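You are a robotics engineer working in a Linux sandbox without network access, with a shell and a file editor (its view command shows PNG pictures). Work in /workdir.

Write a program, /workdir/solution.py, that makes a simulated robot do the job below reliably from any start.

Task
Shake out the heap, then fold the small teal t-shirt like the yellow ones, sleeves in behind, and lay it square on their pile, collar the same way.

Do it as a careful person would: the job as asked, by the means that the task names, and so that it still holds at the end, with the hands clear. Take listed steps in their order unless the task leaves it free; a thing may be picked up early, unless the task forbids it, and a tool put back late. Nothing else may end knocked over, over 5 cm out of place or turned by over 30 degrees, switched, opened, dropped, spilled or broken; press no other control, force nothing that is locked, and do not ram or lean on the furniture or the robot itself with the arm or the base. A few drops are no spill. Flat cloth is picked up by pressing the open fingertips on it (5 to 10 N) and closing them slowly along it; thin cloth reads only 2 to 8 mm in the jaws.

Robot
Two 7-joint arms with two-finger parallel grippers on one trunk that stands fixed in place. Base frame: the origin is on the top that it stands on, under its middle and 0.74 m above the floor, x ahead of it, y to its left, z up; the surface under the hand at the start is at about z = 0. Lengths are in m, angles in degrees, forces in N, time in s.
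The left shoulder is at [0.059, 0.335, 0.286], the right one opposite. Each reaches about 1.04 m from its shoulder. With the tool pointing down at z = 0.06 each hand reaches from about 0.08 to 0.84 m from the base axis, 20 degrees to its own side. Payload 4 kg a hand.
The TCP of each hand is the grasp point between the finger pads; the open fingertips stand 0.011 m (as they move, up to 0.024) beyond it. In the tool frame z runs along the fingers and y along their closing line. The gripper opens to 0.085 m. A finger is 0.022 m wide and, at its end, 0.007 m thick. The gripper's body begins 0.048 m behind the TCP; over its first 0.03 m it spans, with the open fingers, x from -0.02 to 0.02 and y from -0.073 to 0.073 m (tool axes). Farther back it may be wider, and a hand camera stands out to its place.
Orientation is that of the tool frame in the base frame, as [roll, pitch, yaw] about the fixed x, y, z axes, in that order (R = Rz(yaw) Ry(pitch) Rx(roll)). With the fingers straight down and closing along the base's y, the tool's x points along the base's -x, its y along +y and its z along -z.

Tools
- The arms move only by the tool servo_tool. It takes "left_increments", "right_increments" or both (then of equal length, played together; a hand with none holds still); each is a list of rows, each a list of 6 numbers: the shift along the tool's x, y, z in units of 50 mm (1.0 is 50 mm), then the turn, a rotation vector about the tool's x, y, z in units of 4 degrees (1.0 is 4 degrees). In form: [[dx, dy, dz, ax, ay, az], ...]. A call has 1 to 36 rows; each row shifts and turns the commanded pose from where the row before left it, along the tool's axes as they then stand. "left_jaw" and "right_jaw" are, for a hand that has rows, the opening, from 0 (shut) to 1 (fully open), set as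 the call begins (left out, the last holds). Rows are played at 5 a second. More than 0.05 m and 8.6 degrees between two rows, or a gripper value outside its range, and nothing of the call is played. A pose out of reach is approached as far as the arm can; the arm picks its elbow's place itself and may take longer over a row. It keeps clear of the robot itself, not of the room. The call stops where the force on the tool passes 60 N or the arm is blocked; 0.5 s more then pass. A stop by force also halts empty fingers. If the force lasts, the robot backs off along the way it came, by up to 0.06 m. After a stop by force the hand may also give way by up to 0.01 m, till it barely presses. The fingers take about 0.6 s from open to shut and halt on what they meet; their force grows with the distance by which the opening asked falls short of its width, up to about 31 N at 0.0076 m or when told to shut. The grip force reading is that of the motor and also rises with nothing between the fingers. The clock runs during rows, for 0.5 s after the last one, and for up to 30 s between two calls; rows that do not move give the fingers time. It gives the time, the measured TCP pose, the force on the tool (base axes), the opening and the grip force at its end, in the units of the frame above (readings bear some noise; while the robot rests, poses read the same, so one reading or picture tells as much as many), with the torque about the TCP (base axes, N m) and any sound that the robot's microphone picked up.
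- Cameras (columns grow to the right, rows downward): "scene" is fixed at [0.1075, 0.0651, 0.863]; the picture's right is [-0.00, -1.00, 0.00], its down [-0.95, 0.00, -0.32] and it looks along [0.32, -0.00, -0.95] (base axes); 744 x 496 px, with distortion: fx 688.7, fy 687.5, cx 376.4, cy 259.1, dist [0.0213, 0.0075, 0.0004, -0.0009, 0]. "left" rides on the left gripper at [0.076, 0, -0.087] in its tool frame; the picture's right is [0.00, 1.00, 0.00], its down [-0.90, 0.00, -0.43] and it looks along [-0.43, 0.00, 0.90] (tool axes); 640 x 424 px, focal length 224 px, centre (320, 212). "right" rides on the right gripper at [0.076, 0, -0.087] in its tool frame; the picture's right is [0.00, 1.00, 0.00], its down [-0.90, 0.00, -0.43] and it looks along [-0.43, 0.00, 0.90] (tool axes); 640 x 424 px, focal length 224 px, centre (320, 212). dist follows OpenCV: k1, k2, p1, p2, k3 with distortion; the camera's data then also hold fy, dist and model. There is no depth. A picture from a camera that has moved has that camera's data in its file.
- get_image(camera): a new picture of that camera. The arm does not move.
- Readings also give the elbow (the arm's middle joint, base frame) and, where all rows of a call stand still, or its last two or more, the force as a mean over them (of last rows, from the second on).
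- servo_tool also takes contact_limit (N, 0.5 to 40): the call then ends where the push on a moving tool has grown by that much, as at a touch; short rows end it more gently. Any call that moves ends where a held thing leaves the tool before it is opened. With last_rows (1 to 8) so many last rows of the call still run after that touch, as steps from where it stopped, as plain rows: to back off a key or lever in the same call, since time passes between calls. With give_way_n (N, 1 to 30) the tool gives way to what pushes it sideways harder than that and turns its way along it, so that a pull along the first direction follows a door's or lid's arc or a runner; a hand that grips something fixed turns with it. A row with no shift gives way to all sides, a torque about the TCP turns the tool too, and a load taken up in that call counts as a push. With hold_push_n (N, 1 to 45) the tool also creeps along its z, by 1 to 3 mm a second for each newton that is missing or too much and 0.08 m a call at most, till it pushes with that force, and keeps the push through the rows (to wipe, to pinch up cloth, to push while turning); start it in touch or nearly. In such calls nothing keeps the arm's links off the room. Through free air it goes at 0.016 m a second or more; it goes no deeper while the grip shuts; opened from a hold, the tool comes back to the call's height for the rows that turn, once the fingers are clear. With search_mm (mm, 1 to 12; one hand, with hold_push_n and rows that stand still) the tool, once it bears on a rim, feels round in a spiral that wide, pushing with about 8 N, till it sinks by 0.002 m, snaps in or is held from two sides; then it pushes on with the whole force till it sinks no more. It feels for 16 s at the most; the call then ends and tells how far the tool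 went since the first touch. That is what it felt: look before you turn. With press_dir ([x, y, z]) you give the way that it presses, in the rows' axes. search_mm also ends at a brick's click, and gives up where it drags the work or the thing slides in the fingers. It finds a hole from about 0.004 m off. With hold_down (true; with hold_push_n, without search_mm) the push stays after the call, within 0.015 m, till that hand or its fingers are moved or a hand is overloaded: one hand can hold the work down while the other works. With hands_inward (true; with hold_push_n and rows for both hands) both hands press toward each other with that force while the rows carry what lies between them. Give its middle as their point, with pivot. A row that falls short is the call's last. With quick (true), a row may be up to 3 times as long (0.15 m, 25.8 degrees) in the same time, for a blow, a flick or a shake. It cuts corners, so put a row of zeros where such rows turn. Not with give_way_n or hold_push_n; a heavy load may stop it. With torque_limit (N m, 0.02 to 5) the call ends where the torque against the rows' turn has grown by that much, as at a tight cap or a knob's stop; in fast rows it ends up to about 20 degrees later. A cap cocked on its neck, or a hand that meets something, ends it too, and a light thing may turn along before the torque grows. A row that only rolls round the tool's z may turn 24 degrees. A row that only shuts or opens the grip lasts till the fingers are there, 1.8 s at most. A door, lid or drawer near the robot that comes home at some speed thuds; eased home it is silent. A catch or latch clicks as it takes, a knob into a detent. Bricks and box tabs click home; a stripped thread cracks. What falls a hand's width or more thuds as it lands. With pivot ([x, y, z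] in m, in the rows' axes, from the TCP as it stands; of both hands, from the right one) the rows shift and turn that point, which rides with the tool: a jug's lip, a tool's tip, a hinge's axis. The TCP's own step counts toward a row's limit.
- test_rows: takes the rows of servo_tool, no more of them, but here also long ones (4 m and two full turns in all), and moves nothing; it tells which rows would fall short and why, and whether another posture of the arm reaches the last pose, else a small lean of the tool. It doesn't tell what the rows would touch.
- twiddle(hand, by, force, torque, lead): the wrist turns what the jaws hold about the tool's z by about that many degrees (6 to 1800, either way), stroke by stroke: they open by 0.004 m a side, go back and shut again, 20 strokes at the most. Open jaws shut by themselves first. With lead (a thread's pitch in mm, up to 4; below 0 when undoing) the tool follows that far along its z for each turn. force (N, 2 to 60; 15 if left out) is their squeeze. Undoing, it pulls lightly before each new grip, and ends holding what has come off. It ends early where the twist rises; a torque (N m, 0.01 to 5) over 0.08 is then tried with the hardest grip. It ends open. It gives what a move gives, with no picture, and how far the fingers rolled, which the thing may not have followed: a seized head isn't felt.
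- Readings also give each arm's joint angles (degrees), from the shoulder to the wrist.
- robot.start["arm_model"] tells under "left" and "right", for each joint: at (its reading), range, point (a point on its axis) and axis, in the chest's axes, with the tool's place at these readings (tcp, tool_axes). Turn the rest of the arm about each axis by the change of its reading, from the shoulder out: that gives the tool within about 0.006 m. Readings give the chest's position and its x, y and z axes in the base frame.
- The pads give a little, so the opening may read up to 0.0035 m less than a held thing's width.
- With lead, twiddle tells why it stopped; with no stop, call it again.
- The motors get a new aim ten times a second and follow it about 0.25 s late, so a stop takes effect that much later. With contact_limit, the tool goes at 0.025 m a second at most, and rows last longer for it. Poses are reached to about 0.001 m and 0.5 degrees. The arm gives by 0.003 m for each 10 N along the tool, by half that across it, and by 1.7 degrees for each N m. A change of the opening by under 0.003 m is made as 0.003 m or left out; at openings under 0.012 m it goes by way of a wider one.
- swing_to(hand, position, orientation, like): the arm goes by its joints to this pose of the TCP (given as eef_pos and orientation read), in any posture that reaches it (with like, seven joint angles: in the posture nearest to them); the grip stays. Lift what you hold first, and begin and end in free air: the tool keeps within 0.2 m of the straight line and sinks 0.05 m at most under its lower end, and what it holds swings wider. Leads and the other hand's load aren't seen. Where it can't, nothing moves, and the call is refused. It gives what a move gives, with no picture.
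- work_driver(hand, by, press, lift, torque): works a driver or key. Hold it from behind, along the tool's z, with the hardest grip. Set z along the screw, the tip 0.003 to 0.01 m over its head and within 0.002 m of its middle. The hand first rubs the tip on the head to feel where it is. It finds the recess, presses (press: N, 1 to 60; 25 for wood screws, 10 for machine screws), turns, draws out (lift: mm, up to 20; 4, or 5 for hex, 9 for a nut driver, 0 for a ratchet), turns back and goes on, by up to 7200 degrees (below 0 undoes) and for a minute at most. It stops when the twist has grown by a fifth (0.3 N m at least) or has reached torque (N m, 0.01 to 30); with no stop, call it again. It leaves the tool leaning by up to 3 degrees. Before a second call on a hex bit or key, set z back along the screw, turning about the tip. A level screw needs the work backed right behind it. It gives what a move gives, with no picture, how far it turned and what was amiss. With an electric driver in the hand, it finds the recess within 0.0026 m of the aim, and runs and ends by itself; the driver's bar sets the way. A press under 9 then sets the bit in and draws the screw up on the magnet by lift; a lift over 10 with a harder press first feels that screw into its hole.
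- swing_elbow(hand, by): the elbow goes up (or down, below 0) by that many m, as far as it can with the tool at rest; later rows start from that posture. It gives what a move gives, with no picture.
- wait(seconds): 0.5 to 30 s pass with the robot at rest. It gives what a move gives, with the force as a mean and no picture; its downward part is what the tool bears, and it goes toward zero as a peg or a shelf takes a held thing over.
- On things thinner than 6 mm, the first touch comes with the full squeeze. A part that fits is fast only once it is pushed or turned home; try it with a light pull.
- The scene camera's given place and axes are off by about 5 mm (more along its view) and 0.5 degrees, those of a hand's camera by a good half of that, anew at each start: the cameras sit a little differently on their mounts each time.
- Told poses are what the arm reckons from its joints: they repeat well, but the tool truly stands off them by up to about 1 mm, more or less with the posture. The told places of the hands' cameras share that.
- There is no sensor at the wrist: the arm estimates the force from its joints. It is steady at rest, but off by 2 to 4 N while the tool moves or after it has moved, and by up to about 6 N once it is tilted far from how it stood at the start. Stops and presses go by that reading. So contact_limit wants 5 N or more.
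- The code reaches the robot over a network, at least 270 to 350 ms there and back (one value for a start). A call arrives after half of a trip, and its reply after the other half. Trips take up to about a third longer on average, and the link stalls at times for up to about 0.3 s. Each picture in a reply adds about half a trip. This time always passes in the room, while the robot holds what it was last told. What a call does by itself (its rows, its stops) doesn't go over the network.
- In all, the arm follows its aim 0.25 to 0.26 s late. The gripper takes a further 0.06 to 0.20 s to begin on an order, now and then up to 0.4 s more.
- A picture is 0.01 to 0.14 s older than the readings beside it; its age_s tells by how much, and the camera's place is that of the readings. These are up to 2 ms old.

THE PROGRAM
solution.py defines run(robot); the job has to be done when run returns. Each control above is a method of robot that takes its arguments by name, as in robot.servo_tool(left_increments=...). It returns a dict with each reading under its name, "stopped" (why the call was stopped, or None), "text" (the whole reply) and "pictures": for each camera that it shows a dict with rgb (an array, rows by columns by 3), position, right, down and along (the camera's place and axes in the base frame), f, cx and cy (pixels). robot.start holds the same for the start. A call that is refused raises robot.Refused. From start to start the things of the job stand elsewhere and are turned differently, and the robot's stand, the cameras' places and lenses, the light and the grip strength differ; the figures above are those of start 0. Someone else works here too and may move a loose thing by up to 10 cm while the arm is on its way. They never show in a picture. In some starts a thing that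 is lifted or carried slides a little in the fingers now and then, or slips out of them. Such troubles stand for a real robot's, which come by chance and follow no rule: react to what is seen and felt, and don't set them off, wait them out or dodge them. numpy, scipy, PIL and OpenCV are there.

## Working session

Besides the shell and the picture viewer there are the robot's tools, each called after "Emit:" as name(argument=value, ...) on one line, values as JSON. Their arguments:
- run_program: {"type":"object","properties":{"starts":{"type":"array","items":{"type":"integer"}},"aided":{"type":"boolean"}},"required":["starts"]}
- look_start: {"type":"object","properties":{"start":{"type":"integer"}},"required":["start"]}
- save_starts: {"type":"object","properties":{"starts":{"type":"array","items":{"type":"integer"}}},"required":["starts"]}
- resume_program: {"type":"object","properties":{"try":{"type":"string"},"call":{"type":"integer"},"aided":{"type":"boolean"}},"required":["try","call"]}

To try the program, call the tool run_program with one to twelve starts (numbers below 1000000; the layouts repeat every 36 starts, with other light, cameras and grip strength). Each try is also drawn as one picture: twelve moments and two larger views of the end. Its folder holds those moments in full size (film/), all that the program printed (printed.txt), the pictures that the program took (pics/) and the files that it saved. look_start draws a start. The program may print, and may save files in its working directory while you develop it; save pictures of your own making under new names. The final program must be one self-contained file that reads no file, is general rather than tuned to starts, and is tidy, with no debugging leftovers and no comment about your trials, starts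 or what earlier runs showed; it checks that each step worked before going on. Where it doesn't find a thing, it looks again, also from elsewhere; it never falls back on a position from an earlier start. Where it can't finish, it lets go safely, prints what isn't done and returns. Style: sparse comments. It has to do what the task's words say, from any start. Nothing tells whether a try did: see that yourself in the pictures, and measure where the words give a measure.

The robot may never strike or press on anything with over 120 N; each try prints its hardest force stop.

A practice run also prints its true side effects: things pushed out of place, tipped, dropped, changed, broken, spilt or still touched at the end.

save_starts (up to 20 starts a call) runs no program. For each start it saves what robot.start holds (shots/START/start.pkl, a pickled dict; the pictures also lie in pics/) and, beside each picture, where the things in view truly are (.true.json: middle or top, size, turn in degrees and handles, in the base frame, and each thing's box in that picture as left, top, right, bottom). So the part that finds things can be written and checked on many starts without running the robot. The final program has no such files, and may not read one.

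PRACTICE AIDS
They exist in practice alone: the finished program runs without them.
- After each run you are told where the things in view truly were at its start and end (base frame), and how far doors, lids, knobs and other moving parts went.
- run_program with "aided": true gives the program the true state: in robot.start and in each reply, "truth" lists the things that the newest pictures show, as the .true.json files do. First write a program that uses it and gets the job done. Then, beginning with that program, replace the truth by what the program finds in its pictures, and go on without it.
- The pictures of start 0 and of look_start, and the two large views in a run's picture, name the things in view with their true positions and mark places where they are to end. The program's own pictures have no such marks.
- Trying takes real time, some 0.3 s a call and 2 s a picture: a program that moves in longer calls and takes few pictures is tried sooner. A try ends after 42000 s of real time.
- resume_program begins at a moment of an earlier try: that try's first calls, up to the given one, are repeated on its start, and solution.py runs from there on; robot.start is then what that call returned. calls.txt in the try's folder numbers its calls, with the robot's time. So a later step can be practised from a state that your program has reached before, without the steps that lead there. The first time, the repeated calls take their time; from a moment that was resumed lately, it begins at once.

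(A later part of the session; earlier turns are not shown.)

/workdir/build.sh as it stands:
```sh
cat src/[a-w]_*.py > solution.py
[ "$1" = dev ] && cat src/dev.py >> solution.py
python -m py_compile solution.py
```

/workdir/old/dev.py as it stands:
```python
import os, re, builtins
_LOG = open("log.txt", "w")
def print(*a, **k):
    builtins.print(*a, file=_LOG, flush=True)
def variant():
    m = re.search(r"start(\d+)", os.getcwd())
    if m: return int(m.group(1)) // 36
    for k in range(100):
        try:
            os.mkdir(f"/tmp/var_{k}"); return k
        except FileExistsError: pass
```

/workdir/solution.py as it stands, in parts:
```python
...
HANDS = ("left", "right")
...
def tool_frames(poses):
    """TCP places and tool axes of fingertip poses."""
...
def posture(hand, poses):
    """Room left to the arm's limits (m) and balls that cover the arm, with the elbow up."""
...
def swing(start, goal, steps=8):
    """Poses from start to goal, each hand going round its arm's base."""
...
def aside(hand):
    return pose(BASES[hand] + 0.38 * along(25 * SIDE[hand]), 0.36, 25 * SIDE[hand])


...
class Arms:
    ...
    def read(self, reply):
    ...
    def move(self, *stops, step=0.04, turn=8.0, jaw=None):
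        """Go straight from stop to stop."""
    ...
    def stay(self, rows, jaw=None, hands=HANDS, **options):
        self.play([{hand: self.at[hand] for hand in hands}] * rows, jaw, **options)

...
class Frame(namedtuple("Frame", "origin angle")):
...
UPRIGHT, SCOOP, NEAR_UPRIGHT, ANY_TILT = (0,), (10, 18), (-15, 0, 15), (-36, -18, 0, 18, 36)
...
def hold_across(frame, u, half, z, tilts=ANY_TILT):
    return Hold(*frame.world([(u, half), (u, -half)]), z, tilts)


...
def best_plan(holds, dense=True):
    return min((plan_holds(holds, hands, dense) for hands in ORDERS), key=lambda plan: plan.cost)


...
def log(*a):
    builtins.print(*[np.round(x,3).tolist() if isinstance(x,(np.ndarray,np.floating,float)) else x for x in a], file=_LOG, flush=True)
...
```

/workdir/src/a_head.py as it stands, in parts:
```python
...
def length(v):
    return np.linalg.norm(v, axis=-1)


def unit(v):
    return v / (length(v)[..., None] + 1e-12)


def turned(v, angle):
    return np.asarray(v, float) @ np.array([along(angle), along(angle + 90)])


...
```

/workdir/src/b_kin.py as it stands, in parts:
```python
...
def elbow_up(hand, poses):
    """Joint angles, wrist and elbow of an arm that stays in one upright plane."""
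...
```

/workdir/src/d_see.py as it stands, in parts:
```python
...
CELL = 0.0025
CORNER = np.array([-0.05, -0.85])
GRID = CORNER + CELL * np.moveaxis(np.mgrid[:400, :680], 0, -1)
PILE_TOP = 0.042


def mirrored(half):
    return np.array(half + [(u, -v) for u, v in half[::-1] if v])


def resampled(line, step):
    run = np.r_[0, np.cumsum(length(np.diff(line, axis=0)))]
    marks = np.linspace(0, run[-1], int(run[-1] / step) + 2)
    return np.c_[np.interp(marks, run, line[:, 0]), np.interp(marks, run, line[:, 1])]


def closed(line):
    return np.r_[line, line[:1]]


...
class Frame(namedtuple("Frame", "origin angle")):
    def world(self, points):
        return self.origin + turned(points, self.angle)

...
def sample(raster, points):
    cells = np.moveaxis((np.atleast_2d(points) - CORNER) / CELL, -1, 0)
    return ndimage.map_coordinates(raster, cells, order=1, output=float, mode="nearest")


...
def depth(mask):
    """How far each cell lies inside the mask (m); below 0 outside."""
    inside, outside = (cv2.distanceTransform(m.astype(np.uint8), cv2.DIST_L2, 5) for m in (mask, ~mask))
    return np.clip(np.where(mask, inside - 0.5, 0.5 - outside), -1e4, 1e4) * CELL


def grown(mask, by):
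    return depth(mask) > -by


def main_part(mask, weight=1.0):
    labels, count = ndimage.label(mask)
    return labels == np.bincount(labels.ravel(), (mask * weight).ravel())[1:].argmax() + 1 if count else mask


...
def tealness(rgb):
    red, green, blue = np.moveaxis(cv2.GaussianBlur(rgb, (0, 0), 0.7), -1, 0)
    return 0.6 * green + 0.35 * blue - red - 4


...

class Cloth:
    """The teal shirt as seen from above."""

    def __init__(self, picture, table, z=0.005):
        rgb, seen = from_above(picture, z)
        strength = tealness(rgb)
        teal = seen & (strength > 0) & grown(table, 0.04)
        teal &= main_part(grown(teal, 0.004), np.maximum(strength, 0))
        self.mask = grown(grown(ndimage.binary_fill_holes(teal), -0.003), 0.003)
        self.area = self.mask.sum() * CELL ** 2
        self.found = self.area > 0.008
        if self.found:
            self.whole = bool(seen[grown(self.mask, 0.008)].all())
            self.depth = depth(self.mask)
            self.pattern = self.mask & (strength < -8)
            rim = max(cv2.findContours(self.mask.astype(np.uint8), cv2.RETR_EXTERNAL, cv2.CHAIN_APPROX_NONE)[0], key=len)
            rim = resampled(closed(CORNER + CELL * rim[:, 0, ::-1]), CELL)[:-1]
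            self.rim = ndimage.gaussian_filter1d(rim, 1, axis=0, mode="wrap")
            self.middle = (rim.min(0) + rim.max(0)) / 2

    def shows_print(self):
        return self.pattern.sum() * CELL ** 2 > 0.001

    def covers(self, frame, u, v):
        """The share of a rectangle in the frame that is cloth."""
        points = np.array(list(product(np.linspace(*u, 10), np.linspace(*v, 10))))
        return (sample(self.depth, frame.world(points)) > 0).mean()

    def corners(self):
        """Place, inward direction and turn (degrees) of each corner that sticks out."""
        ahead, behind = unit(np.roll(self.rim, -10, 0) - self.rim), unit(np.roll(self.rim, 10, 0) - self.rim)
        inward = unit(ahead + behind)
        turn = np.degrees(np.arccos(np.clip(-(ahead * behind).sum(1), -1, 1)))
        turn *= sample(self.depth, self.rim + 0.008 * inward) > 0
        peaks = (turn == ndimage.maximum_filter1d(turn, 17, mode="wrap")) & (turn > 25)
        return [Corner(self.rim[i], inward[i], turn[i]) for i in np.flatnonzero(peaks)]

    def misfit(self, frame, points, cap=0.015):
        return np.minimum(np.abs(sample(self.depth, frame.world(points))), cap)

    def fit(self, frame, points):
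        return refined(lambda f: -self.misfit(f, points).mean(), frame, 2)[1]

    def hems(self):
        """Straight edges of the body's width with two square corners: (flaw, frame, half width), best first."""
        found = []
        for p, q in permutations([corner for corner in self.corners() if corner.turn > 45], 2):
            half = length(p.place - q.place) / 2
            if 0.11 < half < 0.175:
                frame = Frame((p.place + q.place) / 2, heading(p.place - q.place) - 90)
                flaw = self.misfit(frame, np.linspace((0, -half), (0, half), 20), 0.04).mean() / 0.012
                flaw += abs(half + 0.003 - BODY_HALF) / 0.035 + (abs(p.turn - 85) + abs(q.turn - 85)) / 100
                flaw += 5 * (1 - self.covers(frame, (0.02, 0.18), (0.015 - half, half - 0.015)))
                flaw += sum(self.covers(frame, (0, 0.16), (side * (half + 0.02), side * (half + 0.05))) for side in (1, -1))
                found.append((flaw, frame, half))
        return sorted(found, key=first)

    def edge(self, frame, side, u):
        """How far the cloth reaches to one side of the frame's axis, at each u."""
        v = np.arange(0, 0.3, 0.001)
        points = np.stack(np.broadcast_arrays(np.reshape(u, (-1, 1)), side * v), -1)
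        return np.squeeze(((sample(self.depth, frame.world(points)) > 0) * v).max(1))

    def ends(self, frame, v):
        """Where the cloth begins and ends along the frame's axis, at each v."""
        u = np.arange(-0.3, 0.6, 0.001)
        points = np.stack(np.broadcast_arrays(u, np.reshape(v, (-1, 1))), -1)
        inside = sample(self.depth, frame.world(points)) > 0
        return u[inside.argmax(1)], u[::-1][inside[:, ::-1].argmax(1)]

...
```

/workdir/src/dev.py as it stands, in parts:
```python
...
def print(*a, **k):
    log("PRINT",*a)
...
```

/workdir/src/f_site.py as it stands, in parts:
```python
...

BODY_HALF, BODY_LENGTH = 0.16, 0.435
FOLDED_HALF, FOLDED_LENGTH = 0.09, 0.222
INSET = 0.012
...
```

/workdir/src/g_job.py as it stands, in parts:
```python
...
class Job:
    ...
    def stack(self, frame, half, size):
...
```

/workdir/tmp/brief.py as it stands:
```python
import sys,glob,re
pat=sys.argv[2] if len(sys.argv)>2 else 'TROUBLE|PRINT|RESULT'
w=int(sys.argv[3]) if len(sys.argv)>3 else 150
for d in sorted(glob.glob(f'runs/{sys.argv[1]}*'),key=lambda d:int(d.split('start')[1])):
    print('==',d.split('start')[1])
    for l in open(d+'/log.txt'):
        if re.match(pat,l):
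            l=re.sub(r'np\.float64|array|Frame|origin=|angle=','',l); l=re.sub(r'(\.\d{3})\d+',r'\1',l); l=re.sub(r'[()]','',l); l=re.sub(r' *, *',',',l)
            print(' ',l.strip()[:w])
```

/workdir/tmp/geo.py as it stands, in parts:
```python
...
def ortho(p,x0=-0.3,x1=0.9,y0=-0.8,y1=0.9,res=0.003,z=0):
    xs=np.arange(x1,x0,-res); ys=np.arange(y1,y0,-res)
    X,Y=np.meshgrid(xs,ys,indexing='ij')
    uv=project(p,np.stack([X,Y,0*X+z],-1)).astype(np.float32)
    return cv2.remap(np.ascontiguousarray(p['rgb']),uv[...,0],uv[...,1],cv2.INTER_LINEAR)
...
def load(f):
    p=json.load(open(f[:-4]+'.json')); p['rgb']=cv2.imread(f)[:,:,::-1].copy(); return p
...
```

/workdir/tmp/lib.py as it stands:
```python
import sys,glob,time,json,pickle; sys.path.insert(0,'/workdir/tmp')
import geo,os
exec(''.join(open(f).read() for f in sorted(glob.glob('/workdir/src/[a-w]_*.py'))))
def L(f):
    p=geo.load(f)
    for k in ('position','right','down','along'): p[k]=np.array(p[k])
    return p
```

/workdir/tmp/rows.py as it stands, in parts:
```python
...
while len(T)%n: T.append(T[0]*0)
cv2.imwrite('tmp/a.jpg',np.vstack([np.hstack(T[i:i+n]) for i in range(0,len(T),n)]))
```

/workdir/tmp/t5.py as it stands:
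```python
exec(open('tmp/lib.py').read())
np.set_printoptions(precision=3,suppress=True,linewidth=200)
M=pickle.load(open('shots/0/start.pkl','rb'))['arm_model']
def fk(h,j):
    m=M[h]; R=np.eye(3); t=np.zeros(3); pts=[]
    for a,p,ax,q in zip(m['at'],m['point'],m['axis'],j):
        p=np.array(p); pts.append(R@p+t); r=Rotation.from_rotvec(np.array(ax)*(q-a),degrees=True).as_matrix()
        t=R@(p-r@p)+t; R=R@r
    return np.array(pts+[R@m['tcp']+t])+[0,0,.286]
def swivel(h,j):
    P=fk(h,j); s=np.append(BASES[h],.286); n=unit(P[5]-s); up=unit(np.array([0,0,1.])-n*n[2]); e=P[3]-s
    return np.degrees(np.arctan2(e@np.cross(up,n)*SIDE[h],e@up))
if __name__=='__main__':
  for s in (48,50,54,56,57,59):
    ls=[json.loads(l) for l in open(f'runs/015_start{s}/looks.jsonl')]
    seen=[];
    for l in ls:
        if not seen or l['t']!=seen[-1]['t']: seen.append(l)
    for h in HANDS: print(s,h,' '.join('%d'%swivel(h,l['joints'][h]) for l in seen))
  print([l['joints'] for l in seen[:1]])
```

```bash
cd /workdir && cat > src/x_t.py <<'E'
def run(robot):
    a=Arms(robot); data=[]
    def el(tag):
        log(tag,a.reply["time_s"],*[(np.array(a.reply[h+"_elbow"])-posture(h,a.at[h])[1][0,11]) for h in HANDS])
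    def reset(goal):
        for h in HANDS:
            (tcp,),(axes,)=tool_frames(goal[h])
            try:
                t0=time.time()
                r=robot.swing_to(hand=h,position=tcp.tolist(),like=elbow_up(h,goal[h])[0][:,0].tolist(),orientation=Rotation.from_matrix(axes).as_euler("xyz",degrees=True).tolist()); a.read(r)
                log(time.time()-t0,[l for l in r["text"].split("\n") if not l.startswith(("left_","right_","chest","time_s"))])
            except robot.Refused as e: log("refused",e)
        el("reset")
    el("start")
    f=Frame(np.array([.416,-.3]),101)
    plan=best_plan([hold_across(f,.012,.075,.16,UPRIGHT),hold_across(f,.39,.075,.16,NEAR_UPRIGHT)])
    rest={h:aside(h) for h in HANDS}
    for goal in (rest,plan.legs[1][-1],plan.legs[0][0],plan.legs[1][-1]):
        seq=[{h:a.reply[h+"_joint angles"] for h in HANDS}]
        try:
            for p in swing(a.at,goal,10):
                a.move(p); seq.append({h:a.reply[h+"_joint angles"] for h in HANDS})
            a.stay(10); seq.append({h:a.reply[h+"_joint angles"] for h in HANDS})
        except Trouble as t: log(t)
        data.append(seq)
        el("goal")
        reset(goal)
        a.stay(10); el("stay")
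    reset(rest); reset(plan.legs[1][-1])
    json.dump(data,open("j.json","w"))
E
sh build.sh dev; cat src/x_t.py >> solution.py
```

```text
(no output)
```

Emit:
run_program(starts=[18])

```text
start 18: the program ran to its end; ended at 110 s after 60 calls; force stops 0; side effects: none; picture: runs/017_start18/film.png
truly, at the start (base frame, m): small teal t-shirt middle [0.231, -0.071, 0.031], its own corners (two of the hem, then the upper outer ends) [[0.265, -0.072, 0.008], [0.243, -0.056, 0.001], [0.206, 0.03, 0.001], [0.222, -0.174, 0.002]], the middle of its top edge [0.184, -0.072, 0.002], 21% lying open; folded yellow t-shirt middle [0.302, 0.237, 0.031], turned 90.0 degrees; folded yellow t-shirt middle [0.303, 0.247, 0.01], turned 87.0 degrees
truly, at the end (base frame, m): small teal t-shirt middle [0.231, -0.071, 0.031], its own corners (two of the hem, then the upper outer ends) [[0.265, -0.072, 0.008], [0.243, -0.056, 0.001], [0.206, 0.03, 0.001], [0.222, -0.174, 0.002]], the middle of its top edge [0.184, -0.072, 0.002], 21% lying open; folded yellow t-shirt middle [0.302, 0.237, 0.031], turned 90.0 degrees; folded yellow t-shirt middle [0.303, 0.247, 0.01], turned 87.0 degrees
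```

```bash
cd /workdir && grep -v "  servo" runs/017*/log.txt | cut -c1-250; grep -c short runs/017*/log.txt; python - <<'E'
exec(open('/workdir/tmp/t5.py').read().split("if __name__")[0])
for seq in json.load(open('runs/017_start18/j.json')):
    for h in HANDS: print(h,' '.join('%d'%swivel(h,j[h]) for j in seq), seq[0][h],seq[-1][h])
E
```

```text
start 0.0 [0.038, 0.064, -0.01] [0.03, -0.056, -0.006]
goal 17.1 [-0.002, 0.006, -0.0] [-0.001, -0.002, -0.0]
1.051 []
0.662 []
reset 19.4 [-0.002, 0.005, -0.001] [-0.002, -0.002, 0.0]
stay 22.2 [-0.002, 0.005, -0.001] [-0.001, -0.002, -0.0]
goal 39.6 [0.07, 0.034, -0.008] [0.039, -0.03, -0.006]
1.863 []
0.889 []
reset 44.5 [0.005, 0.003, -0.001] [0.007, -0.006, -0.0]
stay 47.3 [0.005, 0.003, -0.001] [0.008, -0.006, -0.001]
goal 63.2 [0.006, 0.002, -0.001] [0.0, -0.005, -0.001]
0.923 []
0.731 []
reset 65.4 [0.006, 0.002, -0.001] [0.001, -0.005, -0.001]
stay 68.2 [0.006, 0.002, -0.001] [0.001, -0.005, -0.001]
goal 83.3 [0.008, 0.005, -0.0] [0.01, -0.008, -0.001]
0.547 []
0.57 []
reset 85.5 [0.008, 0.004, -0.001] [0.005, -0.005, 0.0]
stay 88.4 [0.008, 0.004, -0.001] [0.005, -0.005, 0.0]
3.486 []
2.719 []
reset 99.4 [-0.001, 0.001, -0.001] [-0.001, -0.003, -0.001]
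3.336 []
2.638 []
reset 109.8 [0.007, 0.005, -0.001] [0.007, -0.006, -0.0]
0
left 18 15 13 11 9 7 6 4 3 2 1 1 [-8.2, 18.0, -45.8, 80.6, 12.8, 86.7, 143.1] [-25.2, 8.9, -0.3, 82.4, 0.2, 88.6, 0.3]
right 15 12 10 9 7 6 4 3 2 1 0 0 [-6.5, 16.2, -40.5, 83.7, 10.5, 83.9, 146.2] [-22.5, 8.8, 3.4, 82.6, -0.6, 88.5, 0.8]
left 1 2 3 3 4 5 6 7 9 11 14 14 [-25.2, 8.9, -0.2, 82.4, 0.2, 88.6, 0.0] [21.0, 16.4, -47.4, 119.4, 28.5, 51.2, 83.5]
right 0 1 2 4 5 6 8 9 10 11 13 13 [-22.5, 8.8, 3.4, 82.4, -0.6, 88.7, 0.8] [41.1, 40.2, -17.1, 72.9, 11.8, 68.4, -47.6]
left 1 1 1 2 1 1 2 2 3 2 4 4 [59.9, 10.7, -0.1, 120.8, 13.3, 46.2, 100.2] [70.2, 60.8, -0.4, 29.1, 10.1, 88.6, 98.7]
right 2 2 2 2 2 2 1 1 1 1 1 1 [49.3, 39.0, -1.5, 73.3, 1.0, 67.7, -39.8] [7.8, 24.3, 0.5, 99.7, -0.2, 56.6, 3.7]
left 4 3 3 3 3 3 1 1 1 1 1 1 [70.2, 60.8, -0.4, 29.2, 10.1, 88.5, 98.7] [57.7, 10.9, -2.7, 120.4, 13.8, 46.6, 99.1]
right 1 1 1 1 1 2 2 2 2 2 3 3 [7.8, 23.9, 0.5, 100.2, -0.1, 55.8, 3.6] [48.6, 39.1, -2.4, 73.0, 1.2, 68.1, -39.8]
```

```bash
cd /workdir && cat > tmp/top.py <<'E'
exec(open('tmp/lib.py').read())
# top.py cols size halfspan run:start:picno ...
cols,size,hs=int(sys.argv[1]),int(sys.argv[2]),float(sys.argv[3]); T=[]
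for a in sys.argv[4:]:
    r,s,n=a.split(':'); f=glob.glob(f'runs/{int(r):03d}_start{s}/pics/{int(n):03d}_*.png')[0]
    p=L(f); o=geo.ortho(p,0,.9,-.7,.7,.005).astype(np.float32); m=main_part(ndimage.binary_opening(tealness(o)>5,iterations=2)); i,j=np.nonzero(m); m=(.9-(i.min()+i.max())*.0025,.7-(j.min()+j.max())*.0025)
    o=geo.ortho(p,m[0]-hs,m[0]+hs,m[1]-hs,m[1]+hs,2*hs/size)[:size,:size,::-1].copy()
    cv2.putText(o,f"{s}:{n}",(2,12),0,.42,(0,0,0),1); T.append(o)
while len(T)%cols: T.append(T[0]*0)
cv2.imwrite('tmp/a.jpg',np.vstack([np.hstack(T[i:i+cols]) for i in range(0,len(T),cols)]))
E
python tmp/top.py 4 380 .29 15:48:70 15:48:86 15:48:101 15:48:115 15:59:67 15:59:82 15:59:96 15:59:$(ls runs/015_start59/pics | grep -E '^1(09|1[0-2]).*png' | head -1 | cut -c1-3) 15:57:69 15:57:103 15:54:68 15:54:97; python tmp/brief.py 015 'flat|side|strip|packet' 260 | grep -v "^==" | head -40
```

```text
  flat [0.216,0.134],-41.018 [0.009,0.040] False
  flat [0.129,0.254],-50.263 [0.000,0.002] False
  side 1 0.016,0.147 0.201 [0.1,0.098,0.097,0.093,0.092,0.09,0.088,0.085,0.083,0.082] [0.138,0.14,0.142,0.142,0.144,0.148,0.198,0.198,0.192,0.135] [0.417,0.004]
  side -1 2.671e-16,0.126 0.19 [0.089,0.088,0.088,0.086,0.085,0.083,0.08,0.078,0.076,0.073] [0.099,0.097,0.096,0.094,0.094,0.092,0.09,0.091,0.091,0.088] [0.412,-0.008]
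  strip [0.122,0.260 ],-50.832 0.088 0.433
  packet [0.245,0.099],-51.809 0.093 0.213
  flat [ 0.510,-0.137],-182.681 [0.003,0.040] False
  flat [0.332,0.047],-42.371 [0.008,0.040] False
  flat [0.477,0.253],-125.460 [0.004,0.006] False
  side 1 0.017,0.133 0.223 [0.091,0.093,0.091,0.087,0.088,0.087,0.087,0.086,0.086,0.085] [0.157,0.156,0.156,0.155,0.155,0.156,0.196,0.195,0.188,0.147] [0.413,0.005]
  side -1 0.006,0.146 0.186 [0.086,0.087,0.085,0.083,0.084,0.081,0.082,0.08,0.079,0.078] [0.103,0.102,0.102,0.1,0.099,0.096,0.093,0.094,0.096,0.094] [0.413,-0.011]
  strip [0.472,0.263],-125.207 0.09 0.429
  flat [ 0.325,-0.364],3.678 [0.008,0.040] False
  flat [ 0.405,-0.355],-258.934 [0.002,0.004] False
  side 1 0.009,0.142 0.216 [0.095,0.094,0.094,0.094,0.091,0.089,0.086,0.086,0.083,0.08] [0.154,0.152,0.154,0.155,0.157,0.159,0.18,0.204,0.193,0.15] [0.418,-0.009]
  side -1 0.007,0.139 0.19 [0.082,0.082,0.084,0.084,0.084,0.081,0.078,0.078,0.076,0.073] [0.103,0.101,0.099,0.099,0.099,0.095,0.094,0.094,0.094,0.092] [0.417,-0.01]
  strip [ 0.415,-0.363],-258.934 0.09 0.442
  flat [ 0.383,-0.012],-95.556 [0.008,0.040] False
  flat [ 0.570,-0.142],-163.547 [0.025,0.021] False
  flat [0.226,0.098],-29.798 [0.002,0.040] False
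  flat [0.404,0.289],-15.251 [0.008,0.040] False
  flat [0.298,0.191],2.651 [0.002,0.004] False
  side 1 0.014,0.141 0.191 [0.106,0.107,0.108,0.106,0.104,0.102,0.1,0.096,0.094,0.09] [0.146,0.147,0.147,0.149,0.148,0.15,0.174,0.181,0.173,0.135] [0.412,0.004]
  side -1 0.004,0.133 0.166 [0.094,0.094,0.095,0.093,0.091,0.089,0.085,0.083,0.079,0.077] [0.103,0.1,0.102,0.101,0.102,0.097,0.097,0.109,0.095,0.095] [0.416,-0.012]
  strip [0.290,0.190],1.496 0.096 0.434
  packet [0.512,0.188],2.554 0.096 0.223
  flat [0.407,0.024],-40.176 [0.008,0.040] False
  flat [0.501,0.239],-119.751 [0.000,0.004] False
  side 1 0.015,0.147 0.181 [0.103,0.103,0.102,0.1,0.1,0.099,0.095,0.093,0.091,0.09] [0.146,0.147,0.148,0.15,0.152,0.153,0.182,0.197,0.182,0.142] [0.415,-0.006]
  side -1 0.003,0.133 0.173 [0.092,0.091,0.091,0.091,0.089,0.088,0.084,0.082,0.082,0.079] [0.093,0.092,0.093,0.093,0.095,0.093,0.091,0.093,0.093,0.091] [0.414,-0.015]
  strip [0.507,0.247],-120.762 0.091 0.437
  packet [0.394,0.067],-119.737 0.09 0.212
```

View /workdir/tmp/a.jpg

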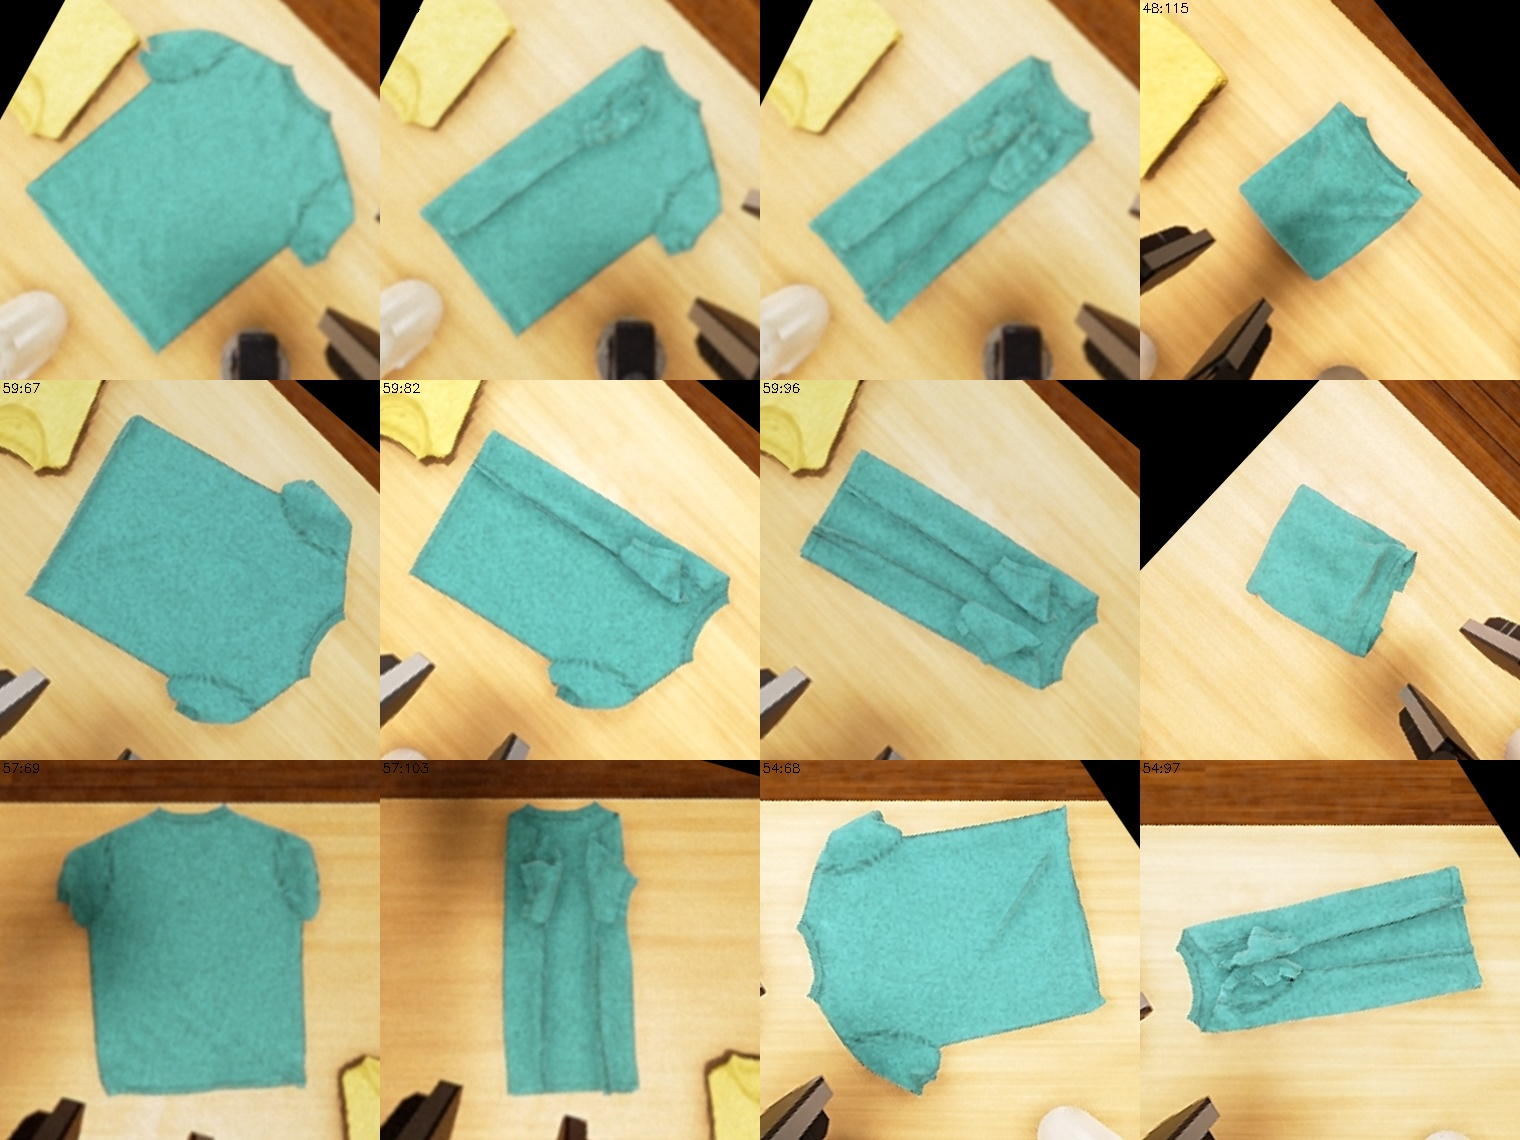

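```bash
cd /workdir && cat > tmp/tens.py <<'E'
import re,glob,sys,numpy as np
for d in sorted(glob.glob(f'runs/{sys.argv[1]}_*')):
    out=[]
    for l in open(d+'/log.txt'):
        m=re.match(r'  servo (\d+) .*l:(\[.*?\]).*?F(\[.*?\]).*r:(\[.*?\]).*?F(\[.*?\])',l)
        if not m: continue
        n=int(m[1]); a,fa,b,fb=[np.array(eval(m[i])) for i in (2,3,4,5)]
        if a[2]>.44 and a[2]<.5 and abs(a[2]-b[2])<.01 and 'w0.00' in l:
            s=np.linalg.norm((a-b)[:2]); out.append('%s%d:%.1f'%('|' if n>2 else '',s*1000,(fb-fa)[:2]@(a-b)[:2]/s/2))
    print(d[-3:],' '.join(out)[:int(sys.argv[2])])
E
python tmp/tens.py 015 210
```

```text
t48 |213:0.3 243:1.3 261:0.8 292:0.9 322:1.1 352:0.9 382:1.7 402:2.3 421:2.9 414:0.5 |414:1.6 |274:0.7 301:2.8 293:-0.5 |293:2.2 |293:1.2
t49 |220:0.3 250:0.2 279:0.6 310:1.1 340:0.7 371:0.6 399:0.7 429:2.7 422:1.5 |422:1.3 |400:-0.4 431:0.4 462:-0.2 491:0.7 520:2.5 513:1.2 |513:2.0 |458:0.9 488:2.2 507:4.0 493:1.7 |493:2.0 |445:0.7 475:2.7 467:1.5 |
t50 |227:-0.5 254:0.1 285:0.9 317:0.2 346:0.8 375:1.4 395:0.8 425:1.7 443:2.9 437:-0.1 |436:0.9
t51 |218:2.1 238:2.5 231:0.6 |232:1.7 |345:1.4 365:1.3 395:1.6 415:1.6 435:2.1 455:3.4 446:1.6 |445:1.6 |393:1.8 414:2.7 407:1.8 |407:1.9 |416:0.2 448:1.8 467:1.9 487:3.9 473:1.6 |473:2.1 |381:1.2 411:1.5 430:1.3 4
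t52 |222:0.4 254:0.6 284:-0.1 313:0.3 342:0.6 372:0.3 402:1.5 422:2.4 418:1.1 |417:0.3 |418:-0.2 447:0.3 477:1.3 495:3.4 486:1.1 |486:1.5 |392:0.2 421:0.6 451:1.0 481:2.3 498:5.1 483:1.9 |482:0.5 |292:-0.6 322:0.6 
t53 |218:0.1 248:1.7 269:2.0 289:1.9 310:1.3 339:1.4 359:2.2 378:2.1 398:1.5 418:2.9 410:0.5 |410:0.5 |278:1.6 298:2.0 |297:1.6 |297:0.2
t54 |217:0.4 247:1.3 275:1.5 296:-0.1 326:0.4 357:0.6 386:0.5 417:1.6 435:4.1 423:2.1 |422:1.2 |271:0.3 301:1.4 |299:6.5 |303:2.7
t55 
t56 |220:-0.5 250:0.9 279:0.3 310:1.1 340:0.1 370:0.3 399:-0.2 427:2.6 421:0.7 |422:1.5 |256:-0.4 286:0.4 301:1.6 |299:2.2 |302:0.4 |284:0.3 301:0.2 |301:0.8 |302:0.8 |303:0.8
t57 |218:-1.1 249:0.6 278:-0.1 309:0.0 339:-0.6 368:0.5 398:1.4 419:2.4 412:0.6 |412:1.1 |271:-1.1 299:2.4 294:0.9 |291:3.7 |297:1.3
t58 
t59 |220:-0.3 251:0.9 281:0.0 312:1.0 342:0.3 370:1.5 391:1.0 420:2.3 437:4.6 423:2.2 |423:1.9 |275:-0.2 299:0.7 |299:2.6 |301:-0.3
```

```bash
cd /workdir && python - <<'E'
s=open('src/d_see.py').read()
a=s.index('class Cloth:'); b=s.index('    def shows_print')
s=s[:a]+'''class Cloth:
    """The teal shirt as seen from above; later pictures fill in what the first does not show."""

    def __init__(self, pictures, table, z=0.005):
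        rgb, seen = from_above(pictures[0], z)
        for more, shown in (from_above(picture, z) for picture in pictures[1:]):
            rgb, seen = np.where(seen[..., None], rgb, more), seen | shown
        strength = tealness(rgb)
        teal = seen & (strength > 0) & grown(table, 0.05)
        teal &= main_part(grown(teal, 0.004), np.maximum(strength, 0))
        self.mask = grown(grown(ndimage.binary_fill_holes(teal), -0.003), 0.003)
        self.area = self.mask.sum() * CELL ** 2
        self.found = self.area > 0.008
        if self.found:
            self.unseen = GRID[grown(self.mask, 0.008) & ~seen]
            self.depth = depth(self.mask)
            self.pattern = self.mask & (strength < -8)
            self.rgb = rgb
            rim = max(cv2.findContours(self.mask.astype(np.uint8), cv2.RETR_EXTERNAL, cv2.CHAIN_APPROX_NONE)[0], key=len)
            rim = resampled(closed(CORNER + CELL * rim[:, 0, ::-1]), CELL)[:-1]
            self.rim = ndimage.gaussian_filter1d(rim, 1, axis=0, mode="wrap")
            self.middle = (rim.min(0) + rim.max(0)) / 2

'''+s[b:]
open('src/d_see.py','w').write(s)
E
cat > tmp/t6.py <<'E'
exec(open('tmp/lib.py').read())
np.set_printoptions(precision=0,suppress=True,linewidth=200)
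for a in '48:44 49:39 51:40 52:40 53:40 54:40 56:38 56:80 57:40 59:39 52:122'.split():
    s,n=a.split(':'); p=L(glob.glob(f'runs/015_start{s}/pics/{int(n):03d}_*.png')[0])
    c=Cloth([p],length(GRID-[.3,0])<.65)
    rgb=c.rgb; ring=(c.depth<-.01)&(c.depth>-.05)&(rgb[...,1]>150)
    near=(c.depth>-.03)&(tealness(rgb)<-8)
    b=rgb[near]; b=b[np.argsort(b[:,2])[-60:]]
    print(a,'teal',np.median(rgb[c.mask],0),'table',np.median(rgb[ring],0),np.percentile(rgb[ring][:,2],90),'print',np.median(b,0))
E
python tmp/t6.py
```

```text
48:44 teal [ 95. 171. 159.] table [235. 209. 149.] 169.41562 print [246. 241. 222.]
49:39 teal [113. 188. 173.] table [245. 219. 167.] 216.59999 print [253. 244. 229.]
51:40 teal [107. 174. 155.] table [236. 213. 164.] 197.97734 print [245. 239. 222.]
52:40 teal [118. 199. 196.] table [244. 225. 193.] 205.7666 print [251. 246. 235.]
53:40 teal [ 87. 158. 145.] table [225. 195. 136.] 155.48145 print [239. 229. 202.]
54:40 teal [104. 183. 176.] table [234. 216. 173.] 208.4371 print [243. 241. 229.]
56:38 teal [102. 182. 172.] table [236. 213. 153.] 189.541 print [243. 237. 219.]
56:80 teal [119. 206. 194.] table [255. 239. 178.] 203.57715 print [255. 255. 251.]
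57:40 teal [ 79. 144. 132.] table [214. 186. 126.] 180.23438 print [227. 220. 195.]
59:39 teal [ 93. 169. 162.] table [222. 205. 161.] 181.18399 print [230. 228. 216.]
52:122 teal [125. 211. 209.] table [255. 243. 211.] 221.96875 print [255. 255. 242.]
```

```bash
cd /workdir && python - <<'E'
s=open('src/d_see.py').read()
s=s.replace("            self.rgb = rgb\n","            self.teal, self.light = teal, rgb[..., 1]\n")
a=s.index('    def covers'); b=s.index('    def corners')
s=s[:a]+s[b:]
a=s.index('    def hems'); b=s.index('    def edge(')
s=s[:a]+'''    def hem(self):
        """The best straight edge of the body's width between two square sides: its flaw and frame."""
        def marks(half):
            return resampled(mirrored([(0.14, -half), (0, -half)]), 0.012)

        def flaw(frame, half):
            return self.misfit(frame, marks(half), 0.04).mean() / 0.005 + abs(half - BODY_HALF) / 0.025

        options = []
        for angle in range(0, 360, 4):
            u, v = turned(self.rim, -angle).T
            sides = v[(u > u.min() + 0.03) & (u < u.min() + 0.1)]
            options.append((Frame(turned((u.min() + 0.004, (sides.min() + sides.max()) / 2), angle), angle), np.ptp(sides) / 2))
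        frame, half = min(options, key=lambda option: flaw(*option))
        frame = self.fit(frame, marks(half))
        return flaw(frame, half), frame

    def lies_face_down(self, hem):
        """The print is on the front; the top of the shirt may be turned over onto the body or under it."""
        top = np.median(self.ends(hem, [-0.09, -0.07, 0.07, 0.09])[1])
        chest = hem.world(list(product(np.linspace(top - 0.14, top - 0.008, 40), np.linspace(-0.03, 0.03, 20))))
        printed = sample(self.teal, chest).mean() < 0.975
        lines = 1 - cv2.GaussianBlur(self.light, (0, 0), 1) / (cv2.GaussianBlur(self.light, (0, 0), 3) + 1)
        u, v = np.meshgrid(np.arange(0.04, top - 0.015, CELL), np.r_[-0.12:-0.06:0.005, 0.06:0.12:0.005])
        shoulders = np.median(sample(lines, hem.world(np.dstack([u, v]))).max(1))
        log("face", top, sample(self.teal, chest).mean(), shoulders)
        return not printed if top > 0.335 else printed == (shoulders > 0.035)

    def outermost(self, frame, way):
        """A grip just inside the place that lies farthest along this way in the frame."""
        way = turned(unit(np.array(way, float)), frame.angle)
        inner = GRID[self.depth > 0.007]
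        return inner[(inner @ way).argmax()]

'''+s[b:]
s=s.replace("PILE_TOP = 0.042\n","PILE_TOP = 0.042\nBODY_HALF, BODY_LENGTH = 0.16, 0.435\n")
open('src/d_see.py','w').write(s)
s=open('src/f_site.py').read().replace("BODY_HALF, BODY_LENGTH = 0.16, 0.435\n","")
open('src/f_site.py','w').write(s)
E
cat >> tmp/lib.py <<'E'
def log(*a): print(*[np.round(x,3).tolist() if isinstance(x,(np.ndarray,np.floating,float)) else x for x in a],end=' ')
E
cat > tmp/t6.py <<'E'
exec(open('tmp/lib.py').read())
for a in '48:39 48:44 49:39 51:40 52:40 53:40 54:40 56:38 56:40 56:54 56:80 56:84 57:40 59:39 49:118 49:149 49:67 51:91 51:114 52:94 52:122 55:19 48:70 53:70 54:68 57:69 59:67 59:82'.split():
    s,n=a.split(':'); p=L(glob.glob(f'runs/015_start{s}/pics/{int(n):03d}_*.png')[0])
    c=Cloth([p],length(GRID-[.3,0])<.65)
    f,fr=c.hem(); log(a,f,fr.origin,int(fr.angle))
    print(c.lies_face_down(fr) if f<3 else '')
E
python tmp/t6.py
```

```text
48:39 0.69 [0.214, 0.141] 318 face 0.256 0.632 0.047 True
48:44 0.662 [0.218, 0.135] 319 face 0.256 0.636 0.056 True
49:39 0.851 [0.339, -0.363] 0 face 0.25 0.64 0.065 True
51:40 1.917 [0.414, -0.083] 38 face 0.229 0.522 0.096 True
52:40 0.751 [0.339, -0.113] 52 face 0.258 0.585 0.046 True
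53:40 0.617 [0.336, 0.045] 314 face 0.26 0.589 0.074 True
54:40 0.695 [0.328, -0.363] 2 face 0.259 0.62 0.063 True
56:38 0.668 [0.384, -0.012] 265 face 0.259 0.963 0.03 False
56:40 0.696 [0.383, -0.013] 265 face 0.259 0.962 0.031 False
56:54 1.651 [0.401, 0.013] 260 face 0.264 0.8 0.066 True
56:80 0.512 [0.224, 0.095] 332 face 0.343 0.5 0.046 False
56:84 0.389 [0.227, 0.098] 331 face 0.344 0.478 0.04 False
57:40 0.699 [0.406, 0.292] 343 face 0.254 0.586 0.05 True
59:39 0.691 [0.411, 0.031] 319 face 0.26 0.608 0.081 True
49:118 0.512 [0.512, -0.136] 176 face 0.313 1.0 0.046 False
49:149 0.93 [0.393, 0.104] 266 face 0.415 1.0 0.054 True
49:67 1.998 [0.326, -0.122] 252 face 0.326 1.0 0.066 False
51:91 4.732 [0.637, -0.224] 145 
51:114 4.187 [0.369, -0.132] 300 
52:94 3.134 [0.419, -0.126] 252 
52:122 2.344 [0.303, -0.099] 344 face 0.258 0.973 0.154 True
55:19 3.703 [0.32, -0.059] 184 
48:70 0.177 [0.13, 0.255] 309 face 0.414 1.0 0.033 True
53:70 0.642 [0.473, 0.254] 235 face 0.408 1.0 0.085 True
54:68 0.448 [0.408, -0.356] 102 face 0.416 1.0 0.038 True
57:69 0.454 [0.299, 0.191] 3 face 0.412 1.0 0.035 True
59:67 0.186 [0.501, 0.239] 240 face 0.413 1.0 0.036 True
59:82 1.552 [0.487, 0.259] 239 face 0.421 1.0 0.082 True
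```

```bash
cd /workdir && python - <<'E'
s=open('src/d_see.py').read()
a=s.index('        u, v = np.meshgrid(np.arange(0.04, top'); b=s.index('    def outermost')
s=s[:a]+'''        u, slope, v = np.meshgrid(np.arange(0.05, top - 0.03, 0.002), np.linspace(0, 0.7, 12), np.linspace(0.06, 0.14, 30))
        shoulders = min(sample(lines, hem.world(np.stack([u + slope * (v - 0.1), side * v], -1))).mean(2).max()
                        for side in (1, -1))
        log("face", top, sample(self.teal, chest).mean(), shoulders)
        return not printed if top > 0.31 else printed == (shoulders > 0.017)

'''+s[b:]
s=s.replace("top - 0.008, 40","top - 0.006, 40")
open('src/d_see.py','w').write(s)
E
python tmp/t6.py | grep face | sed 's/\[.*face//' | paste - - -
```

```text
48:39 0.69  0.256 0.623 0.041 True	48:44 0.662  0.256 0.628 0.042 True	49:39 0.851  0.25 0.63 0.048 True
51:40 1.917  0.229 0.516 0.037 True	52:40 0.751  0.258 0.578 0.045 True	53:40 0.617  0.26 0.58 0.056 True
54:40 0.695  0.259 0.61 0.053 True	56:38 0.668  0.259 0.953 0.014 False	56:40 0.696  0.259 0.952 0.014 False
56:54 1.651  0.264 0.788 0.027 True	56:80 0.512  0.343 0.499 0.018 False	56:84 0.389  0.344 0.48 0.017 False
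57:40 0.699  0.254 0.578 0.039 True	59:39 0.691  0.26 0.599 0.044 True	49:118 0.512  0.313 1.0 0.041 True
49:149 0.93  0.415 1.0 0.014 True	49:67 1.998  0.326 1.0 0.021 True	52:122 2.344  0.258 0.97 0.045 True
48:70 0.177  0.414 1.0 0.017 True	53:70 0.642  0.408 1.0 0.026 True	54:68 0.448  0.416 1.0 0.02 True
57:69 0.454  0.412 1.0 0.019 True	59:67 0.186  0.413 1.0 0.021 True	59:82 1.552  0.421 1.0 0.026 True
```

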